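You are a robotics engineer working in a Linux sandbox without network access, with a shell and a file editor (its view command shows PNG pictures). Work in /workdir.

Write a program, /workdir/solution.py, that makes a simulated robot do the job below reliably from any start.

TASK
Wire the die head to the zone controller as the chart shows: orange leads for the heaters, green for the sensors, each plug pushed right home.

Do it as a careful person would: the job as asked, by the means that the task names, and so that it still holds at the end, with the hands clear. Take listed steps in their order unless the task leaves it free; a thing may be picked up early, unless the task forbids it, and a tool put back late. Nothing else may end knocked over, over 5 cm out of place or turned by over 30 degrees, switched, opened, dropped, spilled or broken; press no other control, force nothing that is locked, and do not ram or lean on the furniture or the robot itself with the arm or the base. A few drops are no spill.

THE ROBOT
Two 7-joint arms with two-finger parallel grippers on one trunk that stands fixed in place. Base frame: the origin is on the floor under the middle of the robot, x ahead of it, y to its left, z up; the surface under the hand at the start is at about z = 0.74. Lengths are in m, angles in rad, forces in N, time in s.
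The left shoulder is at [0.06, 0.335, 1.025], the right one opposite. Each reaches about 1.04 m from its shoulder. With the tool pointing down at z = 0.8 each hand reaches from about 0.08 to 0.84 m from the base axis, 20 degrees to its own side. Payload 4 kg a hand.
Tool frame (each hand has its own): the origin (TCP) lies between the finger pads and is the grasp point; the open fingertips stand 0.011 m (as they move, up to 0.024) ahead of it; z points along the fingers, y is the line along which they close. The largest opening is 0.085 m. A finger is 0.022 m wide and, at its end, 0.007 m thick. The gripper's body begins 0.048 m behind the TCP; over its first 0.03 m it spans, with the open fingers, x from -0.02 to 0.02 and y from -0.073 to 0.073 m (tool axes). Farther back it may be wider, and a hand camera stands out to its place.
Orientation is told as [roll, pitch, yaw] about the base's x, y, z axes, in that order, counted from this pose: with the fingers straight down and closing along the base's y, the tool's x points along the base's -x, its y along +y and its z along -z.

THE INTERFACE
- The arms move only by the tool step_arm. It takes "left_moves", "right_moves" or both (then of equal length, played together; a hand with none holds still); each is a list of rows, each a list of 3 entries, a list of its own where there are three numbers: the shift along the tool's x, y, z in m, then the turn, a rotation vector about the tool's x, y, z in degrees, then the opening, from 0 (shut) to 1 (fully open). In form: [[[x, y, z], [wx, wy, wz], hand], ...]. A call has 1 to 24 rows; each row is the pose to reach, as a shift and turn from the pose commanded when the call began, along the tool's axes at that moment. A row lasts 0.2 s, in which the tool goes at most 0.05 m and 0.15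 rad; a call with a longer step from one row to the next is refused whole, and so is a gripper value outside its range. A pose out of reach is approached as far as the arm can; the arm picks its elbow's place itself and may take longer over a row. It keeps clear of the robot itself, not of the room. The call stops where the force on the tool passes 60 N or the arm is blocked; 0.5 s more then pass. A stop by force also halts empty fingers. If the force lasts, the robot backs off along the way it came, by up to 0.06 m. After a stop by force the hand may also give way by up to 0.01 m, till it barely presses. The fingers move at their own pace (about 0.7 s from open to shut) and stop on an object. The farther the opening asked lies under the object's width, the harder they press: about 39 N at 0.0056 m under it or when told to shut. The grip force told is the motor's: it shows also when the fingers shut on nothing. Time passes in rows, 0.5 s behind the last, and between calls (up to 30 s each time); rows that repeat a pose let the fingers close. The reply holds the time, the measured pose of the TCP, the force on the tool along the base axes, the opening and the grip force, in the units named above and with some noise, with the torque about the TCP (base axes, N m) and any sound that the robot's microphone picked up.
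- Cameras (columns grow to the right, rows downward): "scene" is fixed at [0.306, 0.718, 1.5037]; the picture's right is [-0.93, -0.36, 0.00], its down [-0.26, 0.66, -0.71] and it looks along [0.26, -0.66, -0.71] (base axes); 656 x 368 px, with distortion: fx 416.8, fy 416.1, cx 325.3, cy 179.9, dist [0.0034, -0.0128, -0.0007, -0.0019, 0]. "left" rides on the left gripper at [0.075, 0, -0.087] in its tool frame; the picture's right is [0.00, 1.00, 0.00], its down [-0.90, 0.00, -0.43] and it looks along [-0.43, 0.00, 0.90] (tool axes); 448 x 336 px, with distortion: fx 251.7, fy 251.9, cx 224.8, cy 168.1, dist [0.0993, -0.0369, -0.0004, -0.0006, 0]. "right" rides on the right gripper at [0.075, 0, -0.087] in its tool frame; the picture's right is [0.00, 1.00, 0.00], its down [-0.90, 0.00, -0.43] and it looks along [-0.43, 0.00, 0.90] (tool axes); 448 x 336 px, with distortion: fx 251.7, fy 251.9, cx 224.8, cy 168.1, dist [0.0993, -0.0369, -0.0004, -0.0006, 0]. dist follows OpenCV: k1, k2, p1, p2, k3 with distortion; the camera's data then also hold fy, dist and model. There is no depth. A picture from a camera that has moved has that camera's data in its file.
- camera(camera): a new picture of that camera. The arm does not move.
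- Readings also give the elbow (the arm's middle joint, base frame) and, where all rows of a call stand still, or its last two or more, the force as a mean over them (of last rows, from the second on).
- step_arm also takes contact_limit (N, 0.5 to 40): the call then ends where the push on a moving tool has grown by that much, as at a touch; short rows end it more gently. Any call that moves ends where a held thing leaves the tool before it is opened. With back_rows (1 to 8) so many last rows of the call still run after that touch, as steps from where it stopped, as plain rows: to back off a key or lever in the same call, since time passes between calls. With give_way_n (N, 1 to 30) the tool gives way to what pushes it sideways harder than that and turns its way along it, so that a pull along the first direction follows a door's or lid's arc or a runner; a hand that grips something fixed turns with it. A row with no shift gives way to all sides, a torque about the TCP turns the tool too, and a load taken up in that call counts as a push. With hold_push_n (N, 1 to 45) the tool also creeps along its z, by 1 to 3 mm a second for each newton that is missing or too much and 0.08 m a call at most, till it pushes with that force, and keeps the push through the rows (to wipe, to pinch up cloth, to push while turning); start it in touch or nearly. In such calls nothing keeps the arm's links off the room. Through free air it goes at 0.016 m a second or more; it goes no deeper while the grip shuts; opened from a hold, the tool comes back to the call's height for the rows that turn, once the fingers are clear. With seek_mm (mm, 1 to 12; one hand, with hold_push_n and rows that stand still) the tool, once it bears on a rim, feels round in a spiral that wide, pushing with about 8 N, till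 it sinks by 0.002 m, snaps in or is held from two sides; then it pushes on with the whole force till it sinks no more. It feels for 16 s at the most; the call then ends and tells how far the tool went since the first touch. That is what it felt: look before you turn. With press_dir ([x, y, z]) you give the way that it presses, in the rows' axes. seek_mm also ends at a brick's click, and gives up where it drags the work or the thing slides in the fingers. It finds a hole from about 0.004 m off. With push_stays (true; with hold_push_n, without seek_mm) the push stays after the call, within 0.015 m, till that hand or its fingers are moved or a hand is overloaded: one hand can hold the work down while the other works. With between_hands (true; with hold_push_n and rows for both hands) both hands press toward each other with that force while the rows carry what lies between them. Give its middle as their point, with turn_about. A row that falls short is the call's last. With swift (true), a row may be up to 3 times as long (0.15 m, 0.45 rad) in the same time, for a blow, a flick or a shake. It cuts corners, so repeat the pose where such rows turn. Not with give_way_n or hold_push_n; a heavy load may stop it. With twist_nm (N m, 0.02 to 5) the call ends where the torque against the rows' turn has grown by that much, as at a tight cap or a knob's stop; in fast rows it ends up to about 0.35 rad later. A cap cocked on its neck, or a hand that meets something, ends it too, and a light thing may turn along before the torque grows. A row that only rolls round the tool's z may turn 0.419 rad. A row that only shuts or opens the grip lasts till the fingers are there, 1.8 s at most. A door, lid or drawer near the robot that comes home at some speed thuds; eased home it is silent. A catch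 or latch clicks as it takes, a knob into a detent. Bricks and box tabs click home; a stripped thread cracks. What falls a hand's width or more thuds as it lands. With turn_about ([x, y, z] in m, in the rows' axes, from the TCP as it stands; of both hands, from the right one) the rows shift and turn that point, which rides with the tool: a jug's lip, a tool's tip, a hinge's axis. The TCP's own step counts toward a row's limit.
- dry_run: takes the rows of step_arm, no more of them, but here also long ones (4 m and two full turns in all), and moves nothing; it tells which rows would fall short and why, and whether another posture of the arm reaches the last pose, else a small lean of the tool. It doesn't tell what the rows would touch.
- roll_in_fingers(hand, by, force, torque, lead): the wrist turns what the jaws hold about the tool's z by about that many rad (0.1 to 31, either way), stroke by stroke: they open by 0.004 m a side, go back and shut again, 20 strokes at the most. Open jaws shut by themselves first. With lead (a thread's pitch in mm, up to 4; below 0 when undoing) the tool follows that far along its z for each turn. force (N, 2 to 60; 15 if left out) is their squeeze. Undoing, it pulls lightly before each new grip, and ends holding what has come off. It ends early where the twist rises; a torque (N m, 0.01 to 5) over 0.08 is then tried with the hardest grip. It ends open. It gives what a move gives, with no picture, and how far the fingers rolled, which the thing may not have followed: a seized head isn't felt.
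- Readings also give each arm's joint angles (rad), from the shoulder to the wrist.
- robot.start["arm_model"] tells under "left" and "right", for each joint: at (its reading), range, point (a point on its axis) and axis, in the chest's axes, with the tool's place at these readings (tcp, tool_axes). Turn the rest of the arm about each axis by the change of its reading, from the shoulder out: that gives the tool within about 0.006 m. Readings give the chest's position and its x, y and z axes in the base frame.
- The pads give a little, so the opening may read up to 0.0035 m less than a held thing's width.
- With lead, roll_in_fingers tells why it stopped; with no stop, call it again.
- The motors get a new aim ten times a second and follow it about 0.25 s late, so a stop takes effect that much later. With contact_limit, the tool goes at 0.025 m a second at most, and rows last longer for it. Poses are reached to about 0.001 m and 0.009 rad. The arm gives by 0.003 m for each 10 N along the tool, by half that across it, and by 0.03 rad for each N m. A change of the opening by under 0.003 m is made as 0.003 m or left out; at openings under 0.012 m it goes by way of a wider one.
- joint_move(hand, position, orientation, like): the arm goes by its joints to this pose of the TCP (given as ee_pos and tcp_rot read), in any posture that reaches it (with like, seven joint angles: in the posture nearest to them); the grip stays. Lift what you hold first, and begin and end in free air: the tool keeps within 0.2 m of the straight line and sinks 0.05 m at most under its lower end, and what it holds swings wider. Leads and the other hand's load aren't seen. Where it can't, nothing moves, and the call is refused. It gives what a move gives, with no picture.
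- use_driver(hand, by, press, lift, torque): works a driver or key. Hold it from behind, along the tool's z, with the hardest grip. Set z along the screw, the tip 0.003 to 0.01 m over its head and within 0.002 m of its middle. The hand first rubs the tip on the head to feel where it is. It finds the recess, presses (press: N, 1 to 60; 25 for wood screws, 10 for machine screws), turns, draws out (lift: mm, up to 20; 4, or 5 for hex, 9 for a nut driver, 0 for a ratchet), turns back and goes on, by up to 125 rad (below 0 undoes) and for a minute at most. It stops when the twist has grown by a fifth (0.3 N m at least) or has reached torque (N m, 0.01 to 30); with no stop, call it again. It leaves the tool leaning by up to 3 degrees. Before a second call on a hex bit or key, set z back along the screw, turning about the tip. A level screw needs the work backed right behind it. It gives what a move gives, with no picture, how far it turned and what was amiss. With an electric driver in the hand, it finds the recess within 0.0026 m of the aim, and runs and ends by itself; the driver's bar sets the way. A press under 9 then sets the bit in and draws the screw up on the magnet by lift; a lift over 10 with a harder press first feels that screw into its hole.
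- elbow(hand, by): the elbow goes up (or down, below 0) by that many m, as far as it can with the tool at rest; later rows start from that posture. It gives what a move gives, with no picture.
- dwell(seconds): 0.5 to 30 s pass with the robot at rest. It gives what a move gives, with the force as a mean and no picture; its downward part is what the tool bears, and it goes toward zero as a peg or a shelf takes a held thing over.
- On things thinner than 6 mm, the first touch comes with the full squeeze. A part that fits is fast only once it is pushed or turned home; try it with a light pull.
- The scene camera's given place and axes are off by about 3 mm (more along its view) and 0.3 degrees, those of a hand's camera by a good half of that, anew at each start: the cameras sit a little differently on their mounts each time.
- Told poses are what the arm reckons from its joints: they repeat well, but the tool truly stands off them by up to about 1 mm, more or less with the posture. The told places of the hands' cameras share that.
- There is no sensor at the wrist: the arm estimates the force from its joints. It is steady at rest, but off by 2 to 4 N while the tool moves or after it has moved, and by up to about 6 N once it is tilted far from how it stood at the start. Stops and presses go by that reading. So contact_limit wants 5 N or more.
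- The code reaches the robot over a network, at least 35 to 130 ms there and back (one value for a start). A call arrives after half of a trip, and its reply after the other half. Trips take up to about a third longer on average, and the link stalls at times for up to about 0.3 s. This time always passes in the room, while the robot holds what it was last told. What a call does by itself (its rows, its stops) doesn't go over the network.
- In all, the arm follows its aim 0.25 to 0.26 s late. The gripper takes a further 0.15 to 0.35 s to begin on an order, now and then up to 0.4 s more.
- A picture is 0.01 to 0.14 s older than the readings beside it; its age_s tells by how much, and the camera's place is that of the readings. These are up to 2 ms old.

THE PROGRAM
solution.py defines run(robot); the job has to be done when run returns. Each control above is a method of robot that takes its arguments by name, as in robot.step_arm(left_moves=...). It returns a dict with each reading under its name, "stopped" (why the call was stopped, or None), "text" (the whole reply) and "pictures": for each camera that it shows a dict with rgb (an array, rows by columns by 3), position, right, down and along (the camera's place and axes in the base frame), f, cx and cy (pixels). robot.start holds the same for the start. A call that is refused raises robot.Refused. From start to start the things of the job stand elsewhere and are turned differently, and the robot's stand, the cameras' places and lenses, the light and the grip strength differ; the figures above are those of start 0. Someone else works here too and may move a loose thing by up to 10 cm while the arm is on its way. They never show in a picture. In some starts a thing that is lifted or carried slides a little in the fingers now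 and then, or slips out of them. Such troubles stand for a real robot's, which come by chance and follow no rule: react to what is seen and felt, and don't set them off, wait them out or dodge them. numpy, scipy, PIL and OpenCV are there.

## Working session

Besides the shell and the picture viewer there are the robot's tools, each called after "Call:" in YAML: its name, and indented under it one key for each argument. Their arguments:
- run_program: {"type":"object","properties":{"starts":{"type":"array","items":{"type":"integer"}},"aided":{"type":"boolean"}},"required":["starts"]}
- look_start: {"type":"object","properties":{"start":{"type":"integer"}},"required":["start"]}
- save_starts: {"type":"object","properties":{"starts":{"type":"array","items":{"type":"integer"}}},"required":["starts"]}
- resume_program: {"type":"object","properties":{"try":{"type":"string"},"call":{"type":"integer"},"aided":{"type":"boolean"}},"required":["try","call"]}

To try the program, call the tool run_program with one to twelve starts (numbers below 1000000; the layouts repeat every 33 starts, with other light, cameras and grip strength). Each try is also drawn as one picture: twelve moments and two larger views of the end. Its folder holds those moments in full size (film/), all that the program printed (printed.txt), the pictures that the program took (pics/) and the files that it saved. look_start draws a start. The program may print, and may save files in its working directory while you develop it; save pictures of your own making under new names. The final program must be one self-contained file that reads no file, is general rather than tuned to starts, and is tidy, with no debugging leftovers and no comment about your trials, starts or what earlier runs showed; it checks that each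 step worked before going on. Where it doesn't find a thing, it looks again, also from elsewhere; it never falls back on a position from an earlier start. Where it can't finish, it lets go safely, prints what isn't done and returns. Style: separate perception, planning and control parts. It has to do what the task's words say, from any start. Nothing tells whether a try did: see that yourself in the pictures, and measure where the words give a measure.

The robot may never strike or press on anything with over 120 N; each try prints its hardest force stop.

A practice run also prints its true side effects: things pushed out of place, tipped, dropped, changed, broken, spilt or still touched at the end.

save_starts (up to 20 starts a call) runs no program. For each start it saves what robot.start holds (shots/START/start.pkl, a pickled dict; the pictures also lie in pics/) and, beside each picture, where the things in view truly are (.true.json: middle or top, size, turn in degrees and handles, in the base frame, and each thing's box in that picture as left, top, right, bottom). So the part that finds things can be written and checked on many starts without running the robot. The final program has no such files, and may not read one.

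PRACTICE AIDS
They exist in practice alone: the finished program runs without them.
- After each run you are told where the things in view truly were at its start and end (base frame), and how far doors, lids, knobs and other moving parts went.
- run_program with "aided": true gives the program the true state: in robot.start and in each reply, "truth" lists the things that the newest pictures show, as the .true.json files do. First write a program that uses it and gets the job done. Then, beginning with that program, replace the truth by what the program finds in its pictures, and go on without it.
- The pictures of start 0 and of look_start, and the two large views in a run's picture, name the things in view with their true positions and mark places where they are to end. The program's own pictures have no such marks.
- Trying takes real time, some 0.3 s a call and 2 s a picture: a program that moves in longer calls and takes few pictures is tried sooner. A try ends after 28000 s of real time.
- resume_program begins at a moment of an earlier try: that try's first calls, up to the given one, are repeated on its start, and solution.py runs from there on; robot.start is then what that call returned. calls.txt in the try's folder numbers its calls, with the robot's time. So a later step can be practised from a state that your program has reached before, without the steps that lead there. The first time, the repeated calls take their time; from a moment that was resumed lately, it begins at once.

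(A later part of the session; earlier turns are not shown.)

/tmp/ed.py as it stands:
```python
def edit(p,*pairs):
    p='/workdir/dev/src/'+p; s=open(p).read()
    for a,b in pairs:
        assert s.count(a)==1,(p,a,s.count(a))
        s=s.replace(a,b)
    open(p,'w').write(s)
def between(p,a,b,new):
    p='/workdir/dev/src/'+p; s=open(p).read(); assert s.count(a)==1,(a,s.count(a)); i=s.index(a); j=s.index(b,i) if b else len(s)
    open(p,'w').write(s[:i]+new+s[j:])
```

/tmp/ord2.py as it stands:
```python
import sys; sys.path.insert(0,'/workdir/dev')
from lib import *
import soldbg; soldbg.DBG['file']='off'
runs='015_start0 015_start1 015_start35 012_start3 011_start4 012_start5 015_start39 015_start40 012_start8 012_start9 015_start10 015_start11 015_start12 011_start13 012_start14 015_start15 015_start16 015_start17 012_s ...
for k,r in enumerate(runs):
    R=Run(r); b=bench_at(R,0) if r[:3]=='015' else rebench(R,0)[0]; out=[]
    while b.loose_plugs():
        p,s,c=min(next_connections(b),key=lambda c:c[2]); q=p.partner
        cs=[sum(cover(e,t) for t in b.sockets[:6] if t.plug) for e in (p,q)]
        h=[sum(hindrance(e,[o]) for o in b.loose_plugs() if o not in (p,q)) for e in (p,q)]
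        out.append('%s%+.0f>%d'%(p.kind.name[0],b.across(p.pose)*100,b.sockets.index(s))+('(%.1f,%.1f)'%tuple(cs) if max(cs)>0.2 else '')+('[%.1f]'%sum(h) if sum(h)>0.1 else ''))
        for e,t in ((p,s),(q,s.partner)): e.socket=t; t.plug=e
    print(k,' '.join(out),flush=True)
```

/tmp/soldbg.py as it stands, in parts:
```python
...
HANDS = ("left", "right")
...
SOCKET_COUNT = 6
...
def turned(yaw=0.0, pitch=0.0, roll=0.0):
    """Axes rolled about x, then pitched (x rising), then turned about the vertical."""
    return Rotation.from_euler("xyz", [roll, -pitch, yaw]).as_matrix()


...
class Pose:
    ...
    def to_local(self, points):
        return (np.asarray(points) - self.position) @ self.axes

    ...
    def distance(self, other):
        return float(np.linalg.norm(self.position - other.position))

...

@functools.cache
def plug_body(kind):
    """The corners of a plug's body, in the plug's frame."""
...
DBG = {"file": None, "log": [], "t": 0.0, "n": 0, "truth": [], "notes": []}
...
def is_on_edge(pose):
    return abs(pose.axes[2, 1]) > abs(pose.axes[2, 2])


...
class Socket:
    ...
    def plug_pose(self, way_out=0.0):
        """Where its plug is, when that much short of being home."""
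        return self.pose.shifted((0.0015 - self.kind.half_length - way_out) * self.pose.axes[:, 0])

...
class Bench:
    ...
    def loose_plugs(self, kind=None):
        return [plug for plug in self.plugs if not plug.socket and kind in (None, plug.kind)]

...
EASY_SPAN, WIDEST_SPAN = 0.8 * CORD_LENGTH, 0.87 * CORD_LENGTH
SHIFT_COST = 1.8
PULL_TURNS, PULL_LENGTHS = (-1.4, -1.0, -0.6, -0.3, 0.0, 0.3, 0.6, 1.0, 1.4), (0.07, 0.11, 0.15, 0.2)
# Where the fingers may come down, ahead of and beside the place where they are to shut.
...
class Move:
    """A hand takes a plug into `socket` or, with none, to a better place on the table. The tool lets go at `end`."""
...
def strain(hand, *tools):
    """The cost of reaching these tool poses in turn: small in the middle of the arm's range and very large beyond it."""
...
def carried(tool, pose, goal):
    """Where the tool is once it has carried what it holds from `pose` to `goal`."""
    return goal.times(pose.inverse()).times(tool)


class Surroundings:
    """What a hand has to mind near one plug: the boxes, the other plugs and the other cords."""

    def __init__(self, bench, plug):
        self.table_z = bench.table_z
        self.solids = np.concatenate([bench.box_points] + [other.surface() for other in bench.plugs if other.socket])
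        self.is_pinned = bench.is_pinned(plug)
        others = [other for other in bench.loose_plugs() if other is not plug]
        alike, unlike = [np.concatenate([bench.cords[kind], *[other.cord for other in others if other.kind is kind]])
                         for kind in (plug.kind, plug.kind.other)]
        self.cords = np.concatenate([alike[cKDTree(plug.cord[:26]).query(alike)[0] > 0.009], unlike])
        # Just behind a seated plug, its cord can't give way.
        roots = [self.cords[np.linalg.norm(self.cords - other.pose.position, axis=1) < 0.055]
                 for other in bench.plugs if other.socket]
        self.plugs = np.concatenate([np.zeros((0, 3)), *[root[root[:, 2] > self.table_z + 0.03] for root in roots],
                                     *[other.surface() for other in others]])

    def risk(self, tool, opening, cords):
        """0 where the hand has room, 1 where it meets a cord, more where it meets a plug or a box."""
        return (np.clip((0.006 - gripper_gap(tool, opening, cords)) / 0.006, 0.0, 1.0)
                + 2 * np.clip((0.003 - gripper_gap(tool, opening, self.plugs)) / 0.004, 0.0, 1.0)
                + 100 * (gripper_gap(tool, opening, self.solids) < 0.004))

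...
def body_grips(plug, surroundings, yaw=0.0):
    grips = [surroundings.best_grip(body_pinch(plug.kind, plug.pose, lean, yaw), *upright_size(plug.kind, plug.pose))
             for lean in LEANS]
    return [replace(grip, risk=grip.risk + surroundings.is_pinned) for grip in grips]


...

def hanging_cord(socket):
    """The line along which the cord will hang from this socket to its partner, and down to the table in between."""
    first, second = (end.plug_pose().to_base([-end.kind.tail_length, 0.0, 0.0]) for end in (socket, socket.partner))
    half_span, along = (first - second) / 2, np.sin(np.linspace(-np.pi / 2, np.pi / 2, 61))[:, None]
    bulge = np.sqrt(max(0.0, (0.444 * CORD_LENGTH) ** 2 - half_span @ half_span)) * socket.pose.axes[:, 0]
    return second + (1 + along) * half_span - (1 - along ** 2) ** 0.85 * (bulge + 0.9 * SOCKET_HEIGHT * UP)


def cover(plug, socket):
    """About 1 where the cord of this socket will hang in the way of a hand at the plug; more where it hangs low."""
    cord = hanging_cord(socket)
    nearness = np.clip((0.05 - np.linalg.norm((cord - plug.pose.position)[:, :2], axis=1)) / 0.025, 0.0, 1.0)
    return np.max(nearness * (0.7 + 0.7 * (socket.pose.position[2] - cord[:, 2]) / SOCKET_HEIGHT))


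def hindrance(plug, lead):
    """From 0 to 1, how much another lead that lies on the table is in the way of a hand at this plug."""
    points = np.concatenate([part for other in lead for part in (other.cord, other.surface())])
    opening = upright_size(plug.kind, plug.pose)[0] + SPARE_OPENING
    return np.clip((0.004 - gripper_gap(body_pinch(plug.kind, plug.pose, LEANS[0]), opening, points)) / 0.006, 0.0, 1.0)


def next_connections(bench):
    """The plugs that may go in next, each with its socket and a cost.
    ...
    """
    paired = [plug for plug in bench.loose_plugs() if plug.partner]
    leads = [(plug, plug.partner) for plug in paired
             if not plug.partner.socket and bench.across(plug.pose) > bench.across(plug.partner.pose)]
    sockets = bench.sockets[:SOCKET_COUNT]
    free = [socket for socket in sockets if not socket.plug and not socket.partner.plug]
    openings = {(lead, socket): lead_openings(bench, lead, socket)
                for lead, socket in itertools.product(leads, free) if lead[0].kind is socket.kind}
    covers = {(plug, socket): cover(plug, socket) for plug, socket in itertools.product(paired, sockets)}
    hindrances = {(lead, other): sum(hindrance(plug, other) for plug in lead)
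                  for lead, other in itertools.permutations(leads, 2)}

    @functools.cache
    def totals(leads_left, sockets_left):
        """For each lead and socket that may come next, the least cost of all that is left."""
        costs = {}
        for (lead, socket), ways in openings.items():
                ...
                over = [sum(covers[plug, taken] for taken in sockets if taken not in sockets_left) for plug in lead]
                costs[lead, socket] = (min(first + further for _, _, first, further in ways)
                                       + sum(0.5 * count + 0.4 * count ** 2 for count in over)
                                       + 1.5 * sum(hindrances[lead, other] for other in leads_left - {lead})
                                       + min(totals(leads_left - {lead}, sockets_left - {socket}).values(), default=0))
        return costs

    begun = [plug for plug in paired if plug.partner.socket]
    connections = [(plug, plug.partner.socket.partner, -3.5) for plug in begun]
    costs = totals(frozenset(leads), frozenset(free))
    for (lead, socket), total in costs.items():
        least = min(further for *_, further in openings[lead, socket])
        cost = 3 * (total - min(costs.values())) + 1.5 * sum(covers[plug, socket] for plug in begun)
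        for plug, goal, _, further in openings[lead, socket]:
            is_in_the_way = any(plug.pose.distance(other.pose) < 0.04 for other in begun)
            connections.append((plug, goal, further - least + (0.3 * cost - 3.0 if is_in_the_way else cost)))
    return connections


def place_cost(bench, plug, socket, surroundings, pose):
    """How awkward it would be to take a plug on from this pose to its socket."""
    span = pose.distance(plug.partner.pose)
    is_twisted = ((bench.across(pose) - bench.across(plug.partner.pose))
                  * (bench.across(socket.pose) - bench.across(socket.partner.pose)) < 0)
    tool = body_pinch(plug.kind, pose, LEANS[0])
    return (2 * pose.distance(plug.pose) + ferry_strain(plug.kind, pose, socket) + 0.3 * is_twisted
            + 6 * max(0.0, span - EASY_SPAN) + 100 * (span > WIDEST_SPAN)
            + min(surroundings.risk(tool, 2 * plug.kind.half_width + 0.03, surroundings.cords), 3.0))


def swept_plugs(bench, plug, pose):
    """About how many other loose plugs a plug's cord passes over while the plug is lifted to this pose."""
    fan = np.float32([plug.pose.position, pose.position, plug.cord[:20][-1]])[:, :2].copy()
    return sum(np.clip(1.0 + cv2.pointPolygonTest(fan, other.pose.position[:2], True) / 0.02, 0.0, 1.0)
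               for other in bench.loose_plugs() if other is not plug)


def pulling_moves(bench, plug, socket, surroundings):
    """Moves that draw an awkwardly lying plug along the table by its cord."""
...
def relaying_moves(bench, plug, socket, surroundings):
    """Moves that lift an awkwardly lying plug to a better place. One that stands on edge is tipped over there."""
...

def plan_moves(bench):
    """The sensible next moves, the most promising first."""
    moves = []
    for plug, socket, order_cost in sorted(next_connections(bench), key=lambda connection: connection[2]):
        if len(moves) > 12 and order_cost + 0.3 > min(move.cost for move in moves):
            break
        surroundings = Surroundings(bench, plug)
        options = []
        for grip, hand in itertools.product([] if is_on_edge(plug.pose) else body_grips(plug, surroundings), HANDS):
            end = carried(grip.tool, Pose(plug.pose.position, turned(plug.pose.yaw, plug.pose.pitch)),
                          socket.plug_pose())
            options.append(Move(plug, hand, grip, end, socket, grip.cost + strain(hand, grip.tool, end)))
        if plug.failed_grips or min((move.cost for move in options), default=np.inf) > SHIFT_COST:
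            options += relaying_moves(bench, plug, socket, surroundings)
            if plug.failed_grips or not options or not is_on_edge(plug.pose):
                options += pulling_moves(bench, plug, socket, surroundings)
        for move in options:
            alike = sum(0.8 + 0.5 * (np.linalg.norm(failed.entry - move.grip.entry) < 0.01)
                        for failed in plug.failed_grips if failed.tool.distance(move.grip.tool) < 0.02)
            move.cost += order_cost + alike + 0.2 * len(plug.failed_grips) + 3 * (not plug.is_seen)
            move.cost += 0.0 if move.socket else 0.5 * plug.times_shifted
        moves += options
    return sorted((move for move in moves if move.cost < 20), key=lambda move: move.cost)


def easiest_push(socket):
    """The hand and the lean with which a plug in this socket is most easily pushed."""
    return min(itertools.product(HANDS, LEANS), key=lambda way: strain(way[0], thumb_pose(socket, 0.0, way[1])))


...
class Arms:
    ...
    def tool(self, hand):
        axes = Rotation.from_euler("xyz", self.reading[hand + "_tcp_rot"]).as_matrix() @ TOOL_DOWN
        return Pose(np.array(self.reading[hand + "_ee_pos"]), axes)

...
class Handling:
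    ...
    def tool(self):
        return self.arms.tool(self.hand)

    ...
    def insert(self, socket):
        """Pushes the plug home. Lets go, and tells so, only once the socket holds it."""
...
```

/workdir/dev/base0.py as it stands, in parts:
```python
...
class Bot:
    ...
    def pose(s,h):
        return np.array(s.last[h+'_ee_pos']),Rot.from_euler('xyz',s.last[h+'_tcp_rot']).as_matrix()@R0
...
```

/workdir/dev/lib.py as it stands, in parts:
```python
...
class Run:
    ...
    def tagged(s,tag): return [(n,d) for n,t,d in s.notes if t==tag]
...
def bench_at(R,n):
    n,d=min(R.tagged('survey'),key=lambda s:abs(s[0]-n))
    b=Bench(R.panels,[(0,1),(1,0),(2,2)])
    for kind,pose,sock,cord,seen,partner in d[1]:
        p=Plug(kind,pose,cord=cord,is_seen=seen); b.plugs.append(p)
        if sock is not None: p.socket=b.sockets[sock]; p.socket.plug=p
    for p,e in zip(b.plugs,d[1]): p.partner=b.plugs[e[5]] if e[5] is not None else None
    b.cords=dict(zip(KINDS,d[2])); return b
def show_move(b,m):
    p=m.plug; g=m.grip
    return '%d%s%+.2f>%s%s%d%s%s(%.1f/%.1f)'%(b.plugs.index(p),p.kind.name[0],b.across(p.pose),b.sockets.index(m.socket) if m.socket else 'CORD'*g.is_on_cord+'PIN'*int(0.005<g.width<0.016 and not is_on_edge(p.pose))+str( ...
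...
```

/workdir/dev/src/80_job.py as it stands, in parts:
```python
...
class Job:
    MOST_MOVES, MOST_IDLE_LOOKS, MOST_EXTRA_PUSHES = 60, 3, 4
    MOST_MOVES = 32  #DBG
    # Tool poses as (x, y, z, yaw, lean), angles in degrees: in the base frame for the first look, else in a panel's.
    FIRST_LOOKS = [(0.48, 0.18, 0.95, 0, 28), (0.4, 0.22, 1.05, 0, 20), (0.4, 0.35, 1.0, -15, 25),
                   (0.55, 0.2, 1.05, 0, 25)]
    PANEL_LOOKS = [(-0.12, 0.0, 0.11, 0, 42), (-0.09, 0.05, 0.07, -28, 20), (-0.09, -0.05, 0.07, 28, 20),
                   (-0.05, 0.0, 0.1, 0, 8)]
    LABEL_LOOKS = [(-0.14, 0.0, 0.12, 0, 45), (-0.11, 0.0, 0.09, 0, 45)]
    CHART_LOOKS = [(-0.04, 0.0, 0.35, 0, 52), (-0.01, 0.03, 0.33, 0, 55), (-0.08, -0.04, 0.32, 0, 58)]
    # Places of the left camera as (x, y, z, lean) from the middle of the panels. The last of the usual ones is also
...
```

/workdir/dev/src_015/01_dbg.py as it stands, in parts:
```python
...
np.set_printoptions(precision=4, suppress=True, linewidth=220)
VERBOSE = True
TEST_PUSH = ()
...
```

View /workdir/v/a.png

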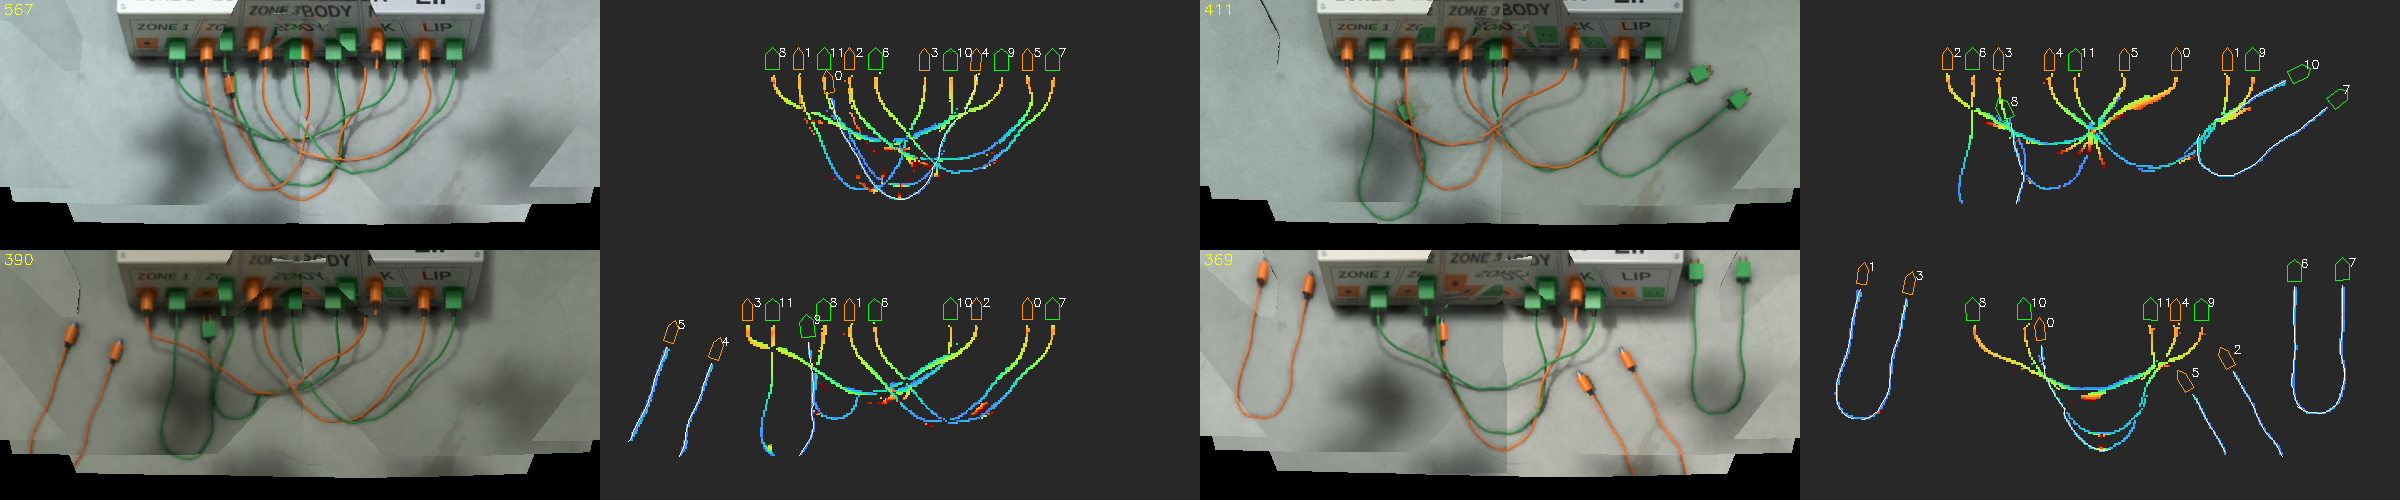

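```bash
cd /workdir; python3 /tmp/cm.py 015_start17 30:-0.12,0.1:0.2 209:-0.12,0.1:0.2 283:-0.12,0.1:0.2 319:-0.12,0.1:0.2 015_start11 275:-0.12,0.15:0.2 349:-0.12,0.15:0.2; python3 /tmp/ord2.py | cut -c1-200
```

```text
015_start17 30 11s-0.02>3l12(0.0/0.5) 10s-0.11>7r12(0.0/0.5) 11s-0.02>3l22(0.0/0.6)
015_start17 209 8s+0.26>1l12(0.0/0.5) 8s+0.26>1l22(0.0/0.5) 8s+0.26>1r33(0.0/0.9)
015_start17 283 4h+0.04>8r12(0.0/0.5) 3h+0.31>6l12(0.0/0.6) 4h+0.04>8r22e-15,0(0.1/0.7)
015_start17 319 3h+0.31>6l12(0.0/0.6) 0h+0.13>CORD[-0.23  0.15]r22e-30,25(1.0/0.6) 3h+0.31>2l12(0.0/0.7)
015_start11 275 8s+0.17>9r12e0,-45(0.3/1.9) 8s+0.17>9r22e0,-45(0.3/1.9) 6s+0.25>CORD[-0.23  0.2 ]l3(0.0/2.0)
015_start11 349 10s-0.36>PIN[-0.05 -0.36]r0(0.3/2.1) 10s-0.36>[-0.07 -0.36]r12R(0.0/2.3) 10s-0.36>[-0.07 -0.36]r22R(0.0/2.4)
0 s-12>7 h+11>0(0.9,0.0) h-17>4 s-31>5 s+26>1(0.9,0.4) h+37>2
1 s+7>3 s+25>1(0.0,0.4) h-1>8 h+37>2 h-19>4(0.8,0.0) s-37>11
2 s-11>7 s+26>1 h+4>8(0.0,1.3) h-17>4(0.7,0.0) h+37>2 s-33>5
3 s+24>1 s-2>3 h+35>2 h+3>8(0.0,0.8) h-23>10(0.0,0.3) s-34>5
4 h+12>2 h-9>4[0.2] s-2>3(0.9,0.0) s+25>1(0.0,1.3) h+39>0 s-36>11
5 s-9>7 s+25>1(0.0,0.5) h+12>0(0.8,0.0) h+36>2 h-23>10 s-30>5
6 s+6>3[1.0] s+24>1(0.0,0.4) h+11>0(0.7,0.0) h+34>2 h-23>10 s-35>11
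7 h+12>4[0.1] s-12>7 s+25>1(0.0,0.4) h+38>0 h-19>6(1.1,0.0) s-33>11
8 s-9>7 h-24>10 s+26>1(0.0,0.4) h+4>8(0.4,1.2) h+36>2 s-32>11
9 s-2>7 h+12>8(1.0,0.0)[0.2] h-17>4 s-33>5 s+25>1(1.0,0.6) h+36>2
10 s-4>3 h+2>8(0.0,1.0) h-21>4 s-30>11 s+25>1(0.9,0.6) h+33>2
11 h+11>2 s-2>3(0.9,0.0) h-23>10 s-35>11 s+25>1(0.0,1.0) h+23>8(0.8,0.0)
12 s-12>7 h+4>8(0.0,1.0) h-23>10 s-31>5 s+25>1(0.9,0.6) h+33>2
13 h+3>6 h-18>4 s-2>3(0.8,0.0) s+25>1(0.0,1.2) h+35>0 s-35>11
14 s-1>3 h+4>6(0.0,1.0) h-17>4 s-29>11(0.0,1.0) s+26>1(0.0,1.1) h+35>0
15 s-11>7 h+2>6(0.0,0.9) h-16>4 s-33>11 s+26>1(0.0,1.0) h+32>0
16 h+2>6 s-0>11(1.1,0.0) h-23>10(1.0,0.0) s+16>9(0.8,0.0) h+35>0 s-31>7
17 s-2>3 s+26>1(0.0,0.3) h+4>8(0.0,0.8) h+31>6 h-21>4(0.6,0.0) s-23>5(0.3,0.0)
18 s-10>7 s+17>9 h+37>2 h+4>8(0.0,0.8) s-31>5 h-18>4(0.2,0.6)
19 h+7>2 s-1>7(1.1,0.0) h-19>4 s+26>1(0.0,1.0) h+38>0 s-33>11
```

View /workdir/v/a.png

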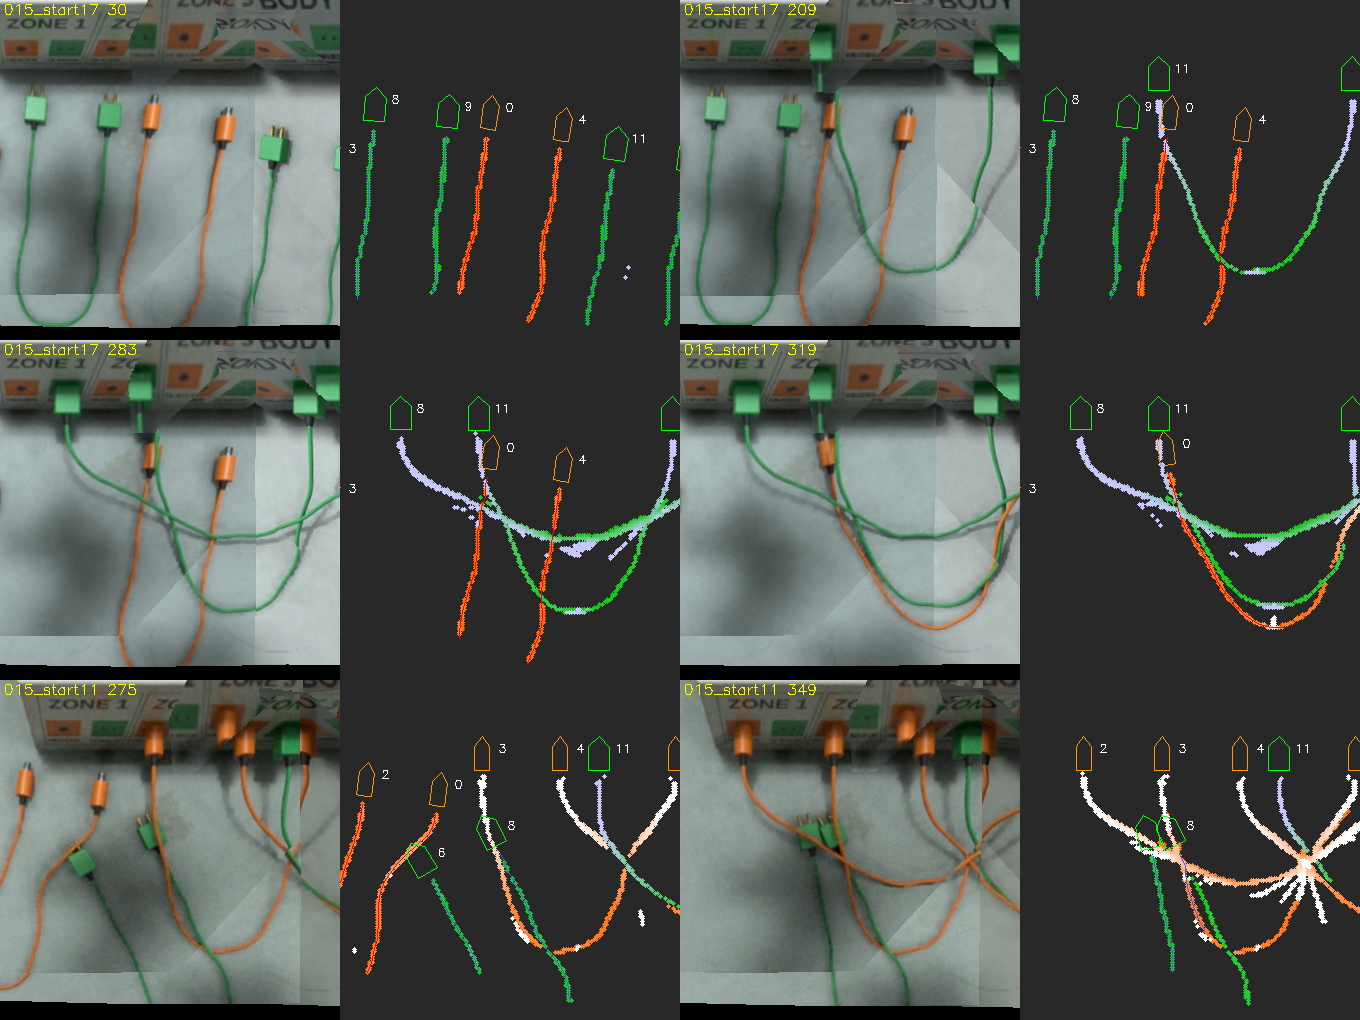

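```bash
cd /workdir; cp -r dev/src dev/src_015b; cat > /tmp/p.py <<'EOF'
import sys; sys.path.insert(0,'/tmp')
from ed import *
edit('60_plan.py',
("SHIFT_COST = 1.8\n","SHIFT_COST, MOST_PREPARING_COST = 1.8, 4.0\n"),
('''    """What a hand has to mind near one plug: the boxes, the other plugs and the other cords."""

    def __init__(self, bench, plug):
        self.table_z = bench.table_z
''','''    """What a hand has to mind near one plug: the boxes, the other plugs and the other cords.

    `coming` gives a weight to each socket whose cord may be hung up before this plug's turn.
    """

    def __init__(self, bench, plug, coming=None):
        self.table_z, self.coming = bench.table_z, coming or {}
'''),
("def hanging_cord(socket):","@functools.cache\ndef hanging_cord(socket):"),
('''def cover(plug, socket):
    """About 1 where the cord of this socket will hang in the way of a hand at the plug; more where it hangs low."""''',
'''def cover(pose, socket):
    """About 1 where the cord of this socket will hang in the way of a hand at this pose; more where it hangs low."""'''),
("(cord - plug.pose.position)","(cord - pose.position)"),
("(plug, socket): cover(plug, socket) for","(plug, socket): cover(plug.pose, socket) for"),
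("plug.partner.socket.partner, -3.5)","plug.partner.socket.partner, -5.0)"),
("""            is_in_the_way = any(plug.pose.distance(other.pose) < 0.04 for other in begun)
            connections.append((plug, goal, further - least + (0.3 * cost - 3.0 if is_in_the_way else cost)))""",
"""            is_in_the_way = any(hindrance(other, [plug]) > 0.5 for other in begun)
            connections.append((plug, goal, further - least + (0.3 * cost - 4.0 if is_in_the_way else cost)))"""),
("""            + min(surroundings.risk(tool, 2 * plug.kind.half_width + 0.03, surroundings.cords), 3.0))
""","""            + min(surroundings.risk(tool, 2 * plug.kind.half_width + 0.03, surroundings.cords), 3.0)
            + sum(weight * cover(pose, other) for other, weight in surroundings.coming.items())
            + 0.5 * crossed_cords(bench, plug, pose))


def crossed_cords(bench, plug, pose):
    \"\"\"How many loose cords of other leads a plug crosses on its way to this pose.\"\"\"
    way = np.linspace(plug.pose.position, pose.position, 25)[2:, None, :2]
    return sum(np.linalg.norm(way - other.cord[:, :2], axis=2).min() < 0.008
               for other in bench.loose_plugs() if other not in (plug, plug.partner))
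"""),
)
between('60_plan.py','def plan_moves(bench):','def easiest_push','''def connecting_moves(plug, socket, surroundings):
    held = Pose(plug.pose.position, turned(plug.pose.yaw, plug.pose.pitch))
    moves = []
    for grip, hand in itertools.product([] if is_on_edge(plug.pose) else body_grips(plug, surroundings), HANDS):
        end = carried(grip.tool, held, socket.plug_pose())
        moves.append(Move(plug, hand, grip, end, socket, grip.cost + strain(hand, grip.tool, end)))
    return moves


def preparing_moves(bench, move, connections):
    """Safe shifts of the plugs that would be hard to get at once this move has hung up its cord."""
    pair = move.socket, move.socket.partner
    moves = []
    for plug in bench.loose_plugs():
        if plug is move.plug or not plug.partner or not plug.is_seen or plug.failed_grips or plug.times_shifted > 1:
            continue
        if plug is move.plug.partner:
            socket, surroundings = move.socket.partner, Surroundings(bench, plug)
            is_at_stake = min(grip.risk for grip in body_grips(plug, surroundings)) > 0.3
        else:
            socket = next((goal for other, goal, _ in connections if other is plug and goal not in pair), None)
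            later = [other for other in bench.sockets[:SOCKET_COUNT]
                     if not other.plug and socket not in (other, other.partner)]
            surroundings = Surroundings(bench, plug, {**dict.fromkeys(later, 0.4), move.socket: 3.0})
            is_at_stake = socket and cover(plug.pose, move.socket) > 0.55
        if is_at_stake:
            moves += pulling_moves(bench, plug, socket, surroundings) + relaying_moves(bench, plug, socket, surroundings)
    return [move for move in moves if move.grip.risk < 0.35 and move.cost < MOST_PREPARING_COST]


def plan_moves(bench):
    """The sensible next moves, the most promising first."""
    connections, moves = sorted(next_connections(bench), key=lambda connection: connection[2]), []
    for plug, socket, order_cost in connections:
        if len(moves) > 12 and order_cost + 0.3 > min(move.cost for move in moves):
            break
        surroundings = Surroundings(bench, plug)
        options = connecting_moves(plug, socket, surroundings)
        if plug.failed_grips or min((move.cost for move in options), default=np.inf) > SHIFT_COST:
            options += relaying_moves(bench, plug, socket, surroundings)
            if plug.failed_grips or not options or not is_on_edge(plug.pose):
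                options += pulling_moves(bench, plug, socket, surroundings)
        for move in options:
            alike = sum(0.8 + 0.5 * (np.linalg.norm(failed.entry - move.grip.entry) < 0.01)
                        for failed in plug.failed_grips if failed.tool.distance(move.grip.tool) < 0.02)
            move.cost += order_cost + alike + 0.2 * len(plug.failed_grips) + 3 * (not plug.is_seen)
            move.cost += 0.0 if move.socket else 0.5 * plug.times_shifted
        moves += options
    moves = sorted((move for move in moves if move.cost < 20), key=lambda move: move.cost)
    if moves and moves[0].socket:
        return sorted(preparing_moves(bench, moves[0], connections), key=lambda move: move.cost)[:6] + moves
    return moves


''')
EOF
python3 /tmp/p.py; sed -i 's/cover(\([a-z]*\),/cover(\1.pose,/g' /tmp/ord2.py; cat > /tmp/prep.py <<'EOF'
import sys; sys.path.insert(0,'/workdir/dev')
from lib import *
import soldbg; soldbg.DBG['file']='off'
soldbg.MOST_PREPARING_COST=7
for a in sys.argv[1:]:
    R=Run(a)
    for n,_ in R.tagged('survey')[:14]:
        b=bench_at(R,n)
        if not b.loose_plugs(): continue
        t=time.time(); M=plan_moves(b)
        k=next((i for i,m in enumerate(M) if m.socket),0)
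        if k and k<=6: print(a,n,'%.1fs'%(time.time()-t),show_move(b,M[k]),'<=',' '.join(show_move(b,m)+'x%.2f'%b.middle.to_local(m.plug.pose.position)[0] for m in M[:1]),flush=True)
EOF
python3 /tmp/prep.py 015_start{0,1,10,11,12,15} > /tmp/o1 & python3 /tmp/prep.py 015_start{16,17,35,39,40,52} > /tmp/o2; wait; cat /tmp/o1 /tmp/o2
```

```text
015_start0 30 1.4s 9s-0.12>7r12(0.0/0.6) <= 1h+0.11>[-0.26  0.12]r12(0.0/1.4)x-0.08
015_start0 67 1.3s 11s-0.03>3l12e35,0(0.2/-4.1) <= 1h+0.11>[-0.26  0.12]r12(0.0/2.1)x-0.08
015_start0 133 1.1s 0h+0.03>8r12(0.0/0.5) <= 8s+0.26>[-0.08  0.33]l12(0.0/1.2)x-0.05
015_start0 170 1.0s 1h+0.11>0l12e0,-25(0.2/-4.1) <= 8s+0.26>[-0.08  0.33]l12(0.0/1.2)x-0.05
015_start0 405 2.7s 8s+0.26>1l12(0.0/0.7) <= 7s+0.17>CORD[-0.27  0.18]r3e-15,0(0.1/2.0)x-0.05
015_start1 30 3.0s 8s+0.07>3l12(0.0/0.8) <= 6s-0.02>PIN[-0.12 -0.03]l0(0.3/1.5)x-0.19
015_start1 90 2.1s 10s+0.17>9r22(0.0/-4.4) <= 2h-0.19>[-0.22 -0.27]l12(0.0/1.4)x-0.07
015_start1 162 4.1s 5h-0.01>8l33e-30,0(0.4/-3.5) <= 8s+0.06>CORD[-0.31  0.18]r3e0,25(0.2/2.9)x-0.19
015_start10 30 2.3s 11s-0.04>3l12(0.0/0.6) <= 8s+0.16>[-0.22  0.18]r12(0.0/1.8)x-0.04
015_start10 65 2.4s 11s-0.04>3l12(0.0/-3.4) <= 5h+0.01>PIN[-0.12  0.06]r0(0.3/-3.4)x-0.11
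015_start10 91 2.8s 5h+0.06>8r12(0.3/-3.8) <= 10s-0.11>[-0.26 -0.18]l12(0.0/1.6)x-0.12
015_start10 165 2.8s 1h-0.30>10r22(0.0/-4.4) <= 7s-0.13>CORD[-0.29 -0.17]r3(0.0/2.5)x-0.17
015_start10 200 2.4s 6s-0.38>11r12(0.0/0.8) <= 7s-0.14>CORD[-0.28 -0.19]r3(0.0/2.0)x-0.16
015_start10 263 2.8s 10s-0.01>7r12(0.0/-4.5) <= 8s+0.16>CORD[-0.32  0.21]r3(0.0/2.7)x-0.04
015_start10 299 2.5s 6s-0.38>11r12(0.0/0.8) <= 7s-0.14>PIN[-0.19 -0.15]r0(0.3/1.6)x-0.16
015_start10 399 2.7s 9s+0.25>1r33e-60,0(0.3/1.4) <= 8s+0.16>CORD[-0.31  0.08]l3(0.0/2.1)x-0.04
015_start11 30 2.7s 3h+0.11>2l12(0.0/0.5) <= 8s+0.17>[-0.26  0.24]r12(0.0/1.4)x-0.10
015_start11 67 2.2s 5h+0.02>6r12(0.0/-4.5) <= 11s-0.02>[-0.26 -0.06]l12(0.0/1.5)x-0.07
015_start11 103 1.4s 9s-0.11>7r12(0.0/0.5) <= 11s-0.02>[-0.09  0.03]r22e0,45(0.3/1.8)x-0.07
015_start11 197 4.2s 9s-0.11>7r12(0.0/0.5) <= 11s-0.02>CORD[-0.3  -0.03]l3e-15,0(0.1/2.2)x-0.07
015_start11 275 5.0s 8s+0.17>9r12e0,-45(0.3/1.9) <= 0h+0.23>[-0.08  0.27]l12(0.0/1.6)x-0.05
015_start11 312 4.5s 2h+0.29>0l12(0.0/-4.5) <= 6s+0.20>CORD[-0.32  0.2 ]r3e0,45(0.3/3.4)x-0.10
015_start11 411 1.9s 8s+0.17>9r12e0,-45(2.0/-0.5) <= 8s+0.17>CORD[-0.31  0.14]r22(0.6/-0.8)x-0.10
015_start11 424 1.9s 8s+0.17>9r12e0,-45(2.0/-0.5) <= 8s+0.17>CORD[-0.31  0.16]r22(0.6/-0.8)x-0.10
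015_start12 30 2.1s 10s-0.12>7r12(0.0/0.5) <= 9s+0.17>[-0.22  0.18]r12(0.0/1.3)x-0.04
015_start12 65 2.0s 8s-0.03>3l12(0.0/-4.5) <= 9s+0.17>[-0.22  0.18]r12(0.0/1.3)x-0.04
015_start12 101 2.8s 2h+0.04>8r12(0.0/0.5) <= 11s+0.25>[-0.16  0.24]r22(0.0/1.5)x-0.05
015_start12 137 1.1s 3h+0.12>0l12e-30,25(0.3/-3.9) <= 11s+0.25>[-0.16  0.24]r22(0.0/1.5)x-0.05
015_start12 346 3.8s 11s+0.25>1r33e-60,0(0.3/1.3) <= 9s+0.17>CORD[-0.3   0.14]r3(0.0/2.9)x-0.04
015_start12 418 1.6s 9s+0.14>9r12e-60,-45(0.5/-3.6) <= 3h+0.20>CORD[-0.13  0.28]l3e-30,25(0.3/2.7)x-0.07
015_start12 459 0.7s 3h+0.20>0l12(1.9/-0.8) <= 3h+0.20>CORD[-0.2   0.16]l3e-30,25(0.3/-2.5)x-0.06
015_start15 30 1.3s 10s-0.11>7l12(0.0/0.6) <= 3h+0.11>[-0.19  0.21]r12(0.0/2.0)x-0.08
015_start15 68 1.2s 11s-0.02>3l12(0.0/-4.5) <= 3h+0.11>[-0.19  0.21]r12(0.0/2.0)x-0.08
015_start15 105 1.2s 5h+0.02>6r12(0.0/0.5) <= 9s+0.17>[-0.23  0.18]r22e-15,0(0.1/1.4)x-0.11
015_start15 142 1.0s 3h+0.11>2l12e0,-25(0.2/-4.1) <= 9s+0.17>[-0.19  0.21]r12e-15,0(0.1/1.3)x-0.11
015_start16 31 2.4s 5h+0.02>6l12(0.0/0.5) <= 10s+0.16>[-0.23  0.18]r22(0.0/1.5)x-0.05
015_start16 91 3.5s 9s+0.24>3l22e-30,0(0.1/-4.1) <= 4h+0.10>[-0.08  0.06]l12(0.0/2.6)x-0.08
015_start16 364 7.7s 6s+0.06>1l12(2.0/4.6) <= 6s+0.06>CORD[-0.25 -0.12]l3e-60,0(0.6/4.5)x-0.15
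015_start17 30 1.1s 11s-0.02>3l12(0.0/0.5) <= 0h+0.12>[-0.26  0.15]r12(0.0/2.0)x-0.06
015_start17 66 1.5s 10s-0.11>7r12(0.0/-4.5) <= 0h+0.12>CORD[-0.25  0.08]r22e-15,0(0.1/4.5)x-0.06
015_start17 122 1.3s 10s-0.11>7r12(0.0/-4.5) <= 0h+0.12>CORD[-0.25  0.09]l3(0.0/3.7)x-0.06
015_start17 148 1.4s 10s-0.14>7r12(0.0/-4.5) <= 0h+0.12>[-0.27  0.15]r33e0,-45(0.3/3.3)x-0.06
015_start17 209 1.5s 8s+0.26>1l12(0.0/0.5) <= 2h-0.21>[-0.15 -0.15]r12(0.0/1.7)x-0.05
015_start17 245 1.5s 9s+0.17>9r33e-15,0(0.1/-3.9) <= 2h-0.21>[-0.15 -0.15]r12(0.0/1.7)x-0.05
015_start17 283 2.7s 4h+0.04>8r12(0.0/0.5) <= 0h+0.12>CORD[-0.28  0.15]l3(0.0/1.8)x-0.06
015_start17 392 2.6s 2h-0.21>4r33e-15,0(0.1/2.0) <= 0h+0.13>CORD[-0.08  0.05]l3e0,-25(1.9/1.2)x-0.05
015_start35 30 1.1s 8s-0.03>3l12(0.0/0.6) <= 4h+0.13>[-0.26  0.12]r12(0.0/1.4)x-0.08
015_start35 66 1.3s 11s-0.11>7r12(0.0/-4.5) <= 4h+0.13>[-0.26 -0.06]l12e0,-45(0.3/3.1)x-0.08
015_start35 127 1.0s 9s+0.26>1l12(0.0/0.5) <= 1h-0.17>[-0.15 -0.15]l12(0.0/1.3)x-0.10
015_start35 164 1.1s 10s+0.18>9r12(0.0/-4.5) <= 1h-0.17>[-0.15 -0.15]l12(0.0/1.3)x-0.10
015_start35 200 1.4s 2h+0.04>8r12(0.0/0.5) <= 4h+0.13>[-0.15  0.15]r12e0,-45(0.3/1.9)x-0.08
015_start35 274 1.9s 2h+0.04>8r12(0.0/0.5) <= 4h+0.13>[-0.08  0.27]l12e0,-45(0.3/2.0)x-0.08
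015_start39 30 6.2s 11s-0.03>7l12(0.0/0.6) <= 0h+0.11>[-0.26  0.15]r12(0.0/1.5)x-0.05
015_start39 57 4.2s 0h+0.11>2r12(0.0/0.5) <= 9s+0.18>[-0.19  0.21]r12(0.0/1.2)x-0.07
015_start39 71 4.1s 4h+0.02>6r12(0.0/0.5) <= 9s+0.18>[-0.19  0.21]r12(0.0/1.2)x-0.07
015_start39 139 3.1s 4h+0.02>6r12(0.0/-2.8) <= 9s+0.18>[-0.19  0.21]r12(0.0/1.3)x-0.07
015_start39 190 1.2s 10s-0.09>3l12e-15,0(0.1/-4.4) <= 0h+0.11>[-0.26  0.12]r12(0.0/1.6)x-0.05
015_start39 327 5.9s 4h-0.00>8l12e20,0(0.1/0.8) <= 0h+0.11>CORD[-0.29  0.03]l3(0.0/2.9)x-0.05
015_start40 30 1.1s 4h+0.12>4r12(0.0/0.6) <= 3h-0.19>[-0.22 -0.24]l12(0.0/1.5)x-0.13
015_start40 65 1.1s 5h+0.03>10r12(0.0/-4.5) <= 3h-0.19>[-0.22 -0.24]l12(0.0/1.5)x-0.13
015_start40 102 2.0s 11s+0.11>7l12e0,25(0.2/1.1) <= 8s-0.04>[-0.08 -0.  ]l12(0.0/1.5)x-0.11
015_start40 142 2.2s 9s+0.24>3l12(0.0/-4.4) <= 8s-0.04>CORD[-0.28 -0.12]l3e0,25(0.2/4.2)x-0.11
015_start40 178 3.7s 10s-0.12>9r12(0.0/0.5) <= 8s-0.04>[-0.16 -0.  ]r22e0,45(0.3/1.7)x-0.11
015_start52 30 2.9s 2h+0.07>2l12(0.0/0.5) <= 10s+0.18>[-0.19  0.21]r12(0.0/1.2)x-0.08
015_start52 67 2.0s 9s+0.26>3l12(0.0/-4.5) <= 11s+0.07>CORD[-0.28  0.29]r3(0.0/4.5)x-0.14
015_start52 103 4.3s 2h+0.07>2l12(0.0/0.5) <= 8s-0.01>CORD[-0.3  0. ]l3e0,45(0.3/5.0)x-0.15
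015_start52 175 3.5s 11s+0.07>1l12e20,0(0.1/0.7) <= 8s-0.01>CORD[-0.29  0.07]r3e-15,0(0.1/2.6)x-0.15
015_start52 215 2.2s 8s-0.01>9r12e0,45(1.6/-1.3) <= 8s-0.01>CORD[-0.28  0.22]r22e-30,0(0.1/-1.6)x-0.15
```

```bash
cd /workdir; sed -i 's/MOST_MOVES = 32  #DBG/MOST_MOVES = 36  #DBG/; ' dev/src/80_job.py; sed -i 's/^VERBOSE = True/VERBOSE = False/' dev/src/01_dbg.py; python3 dev/build.py; python3 -c "import solution"; cp -r dev/src dev/src_019
```

```text
1985 lines
```

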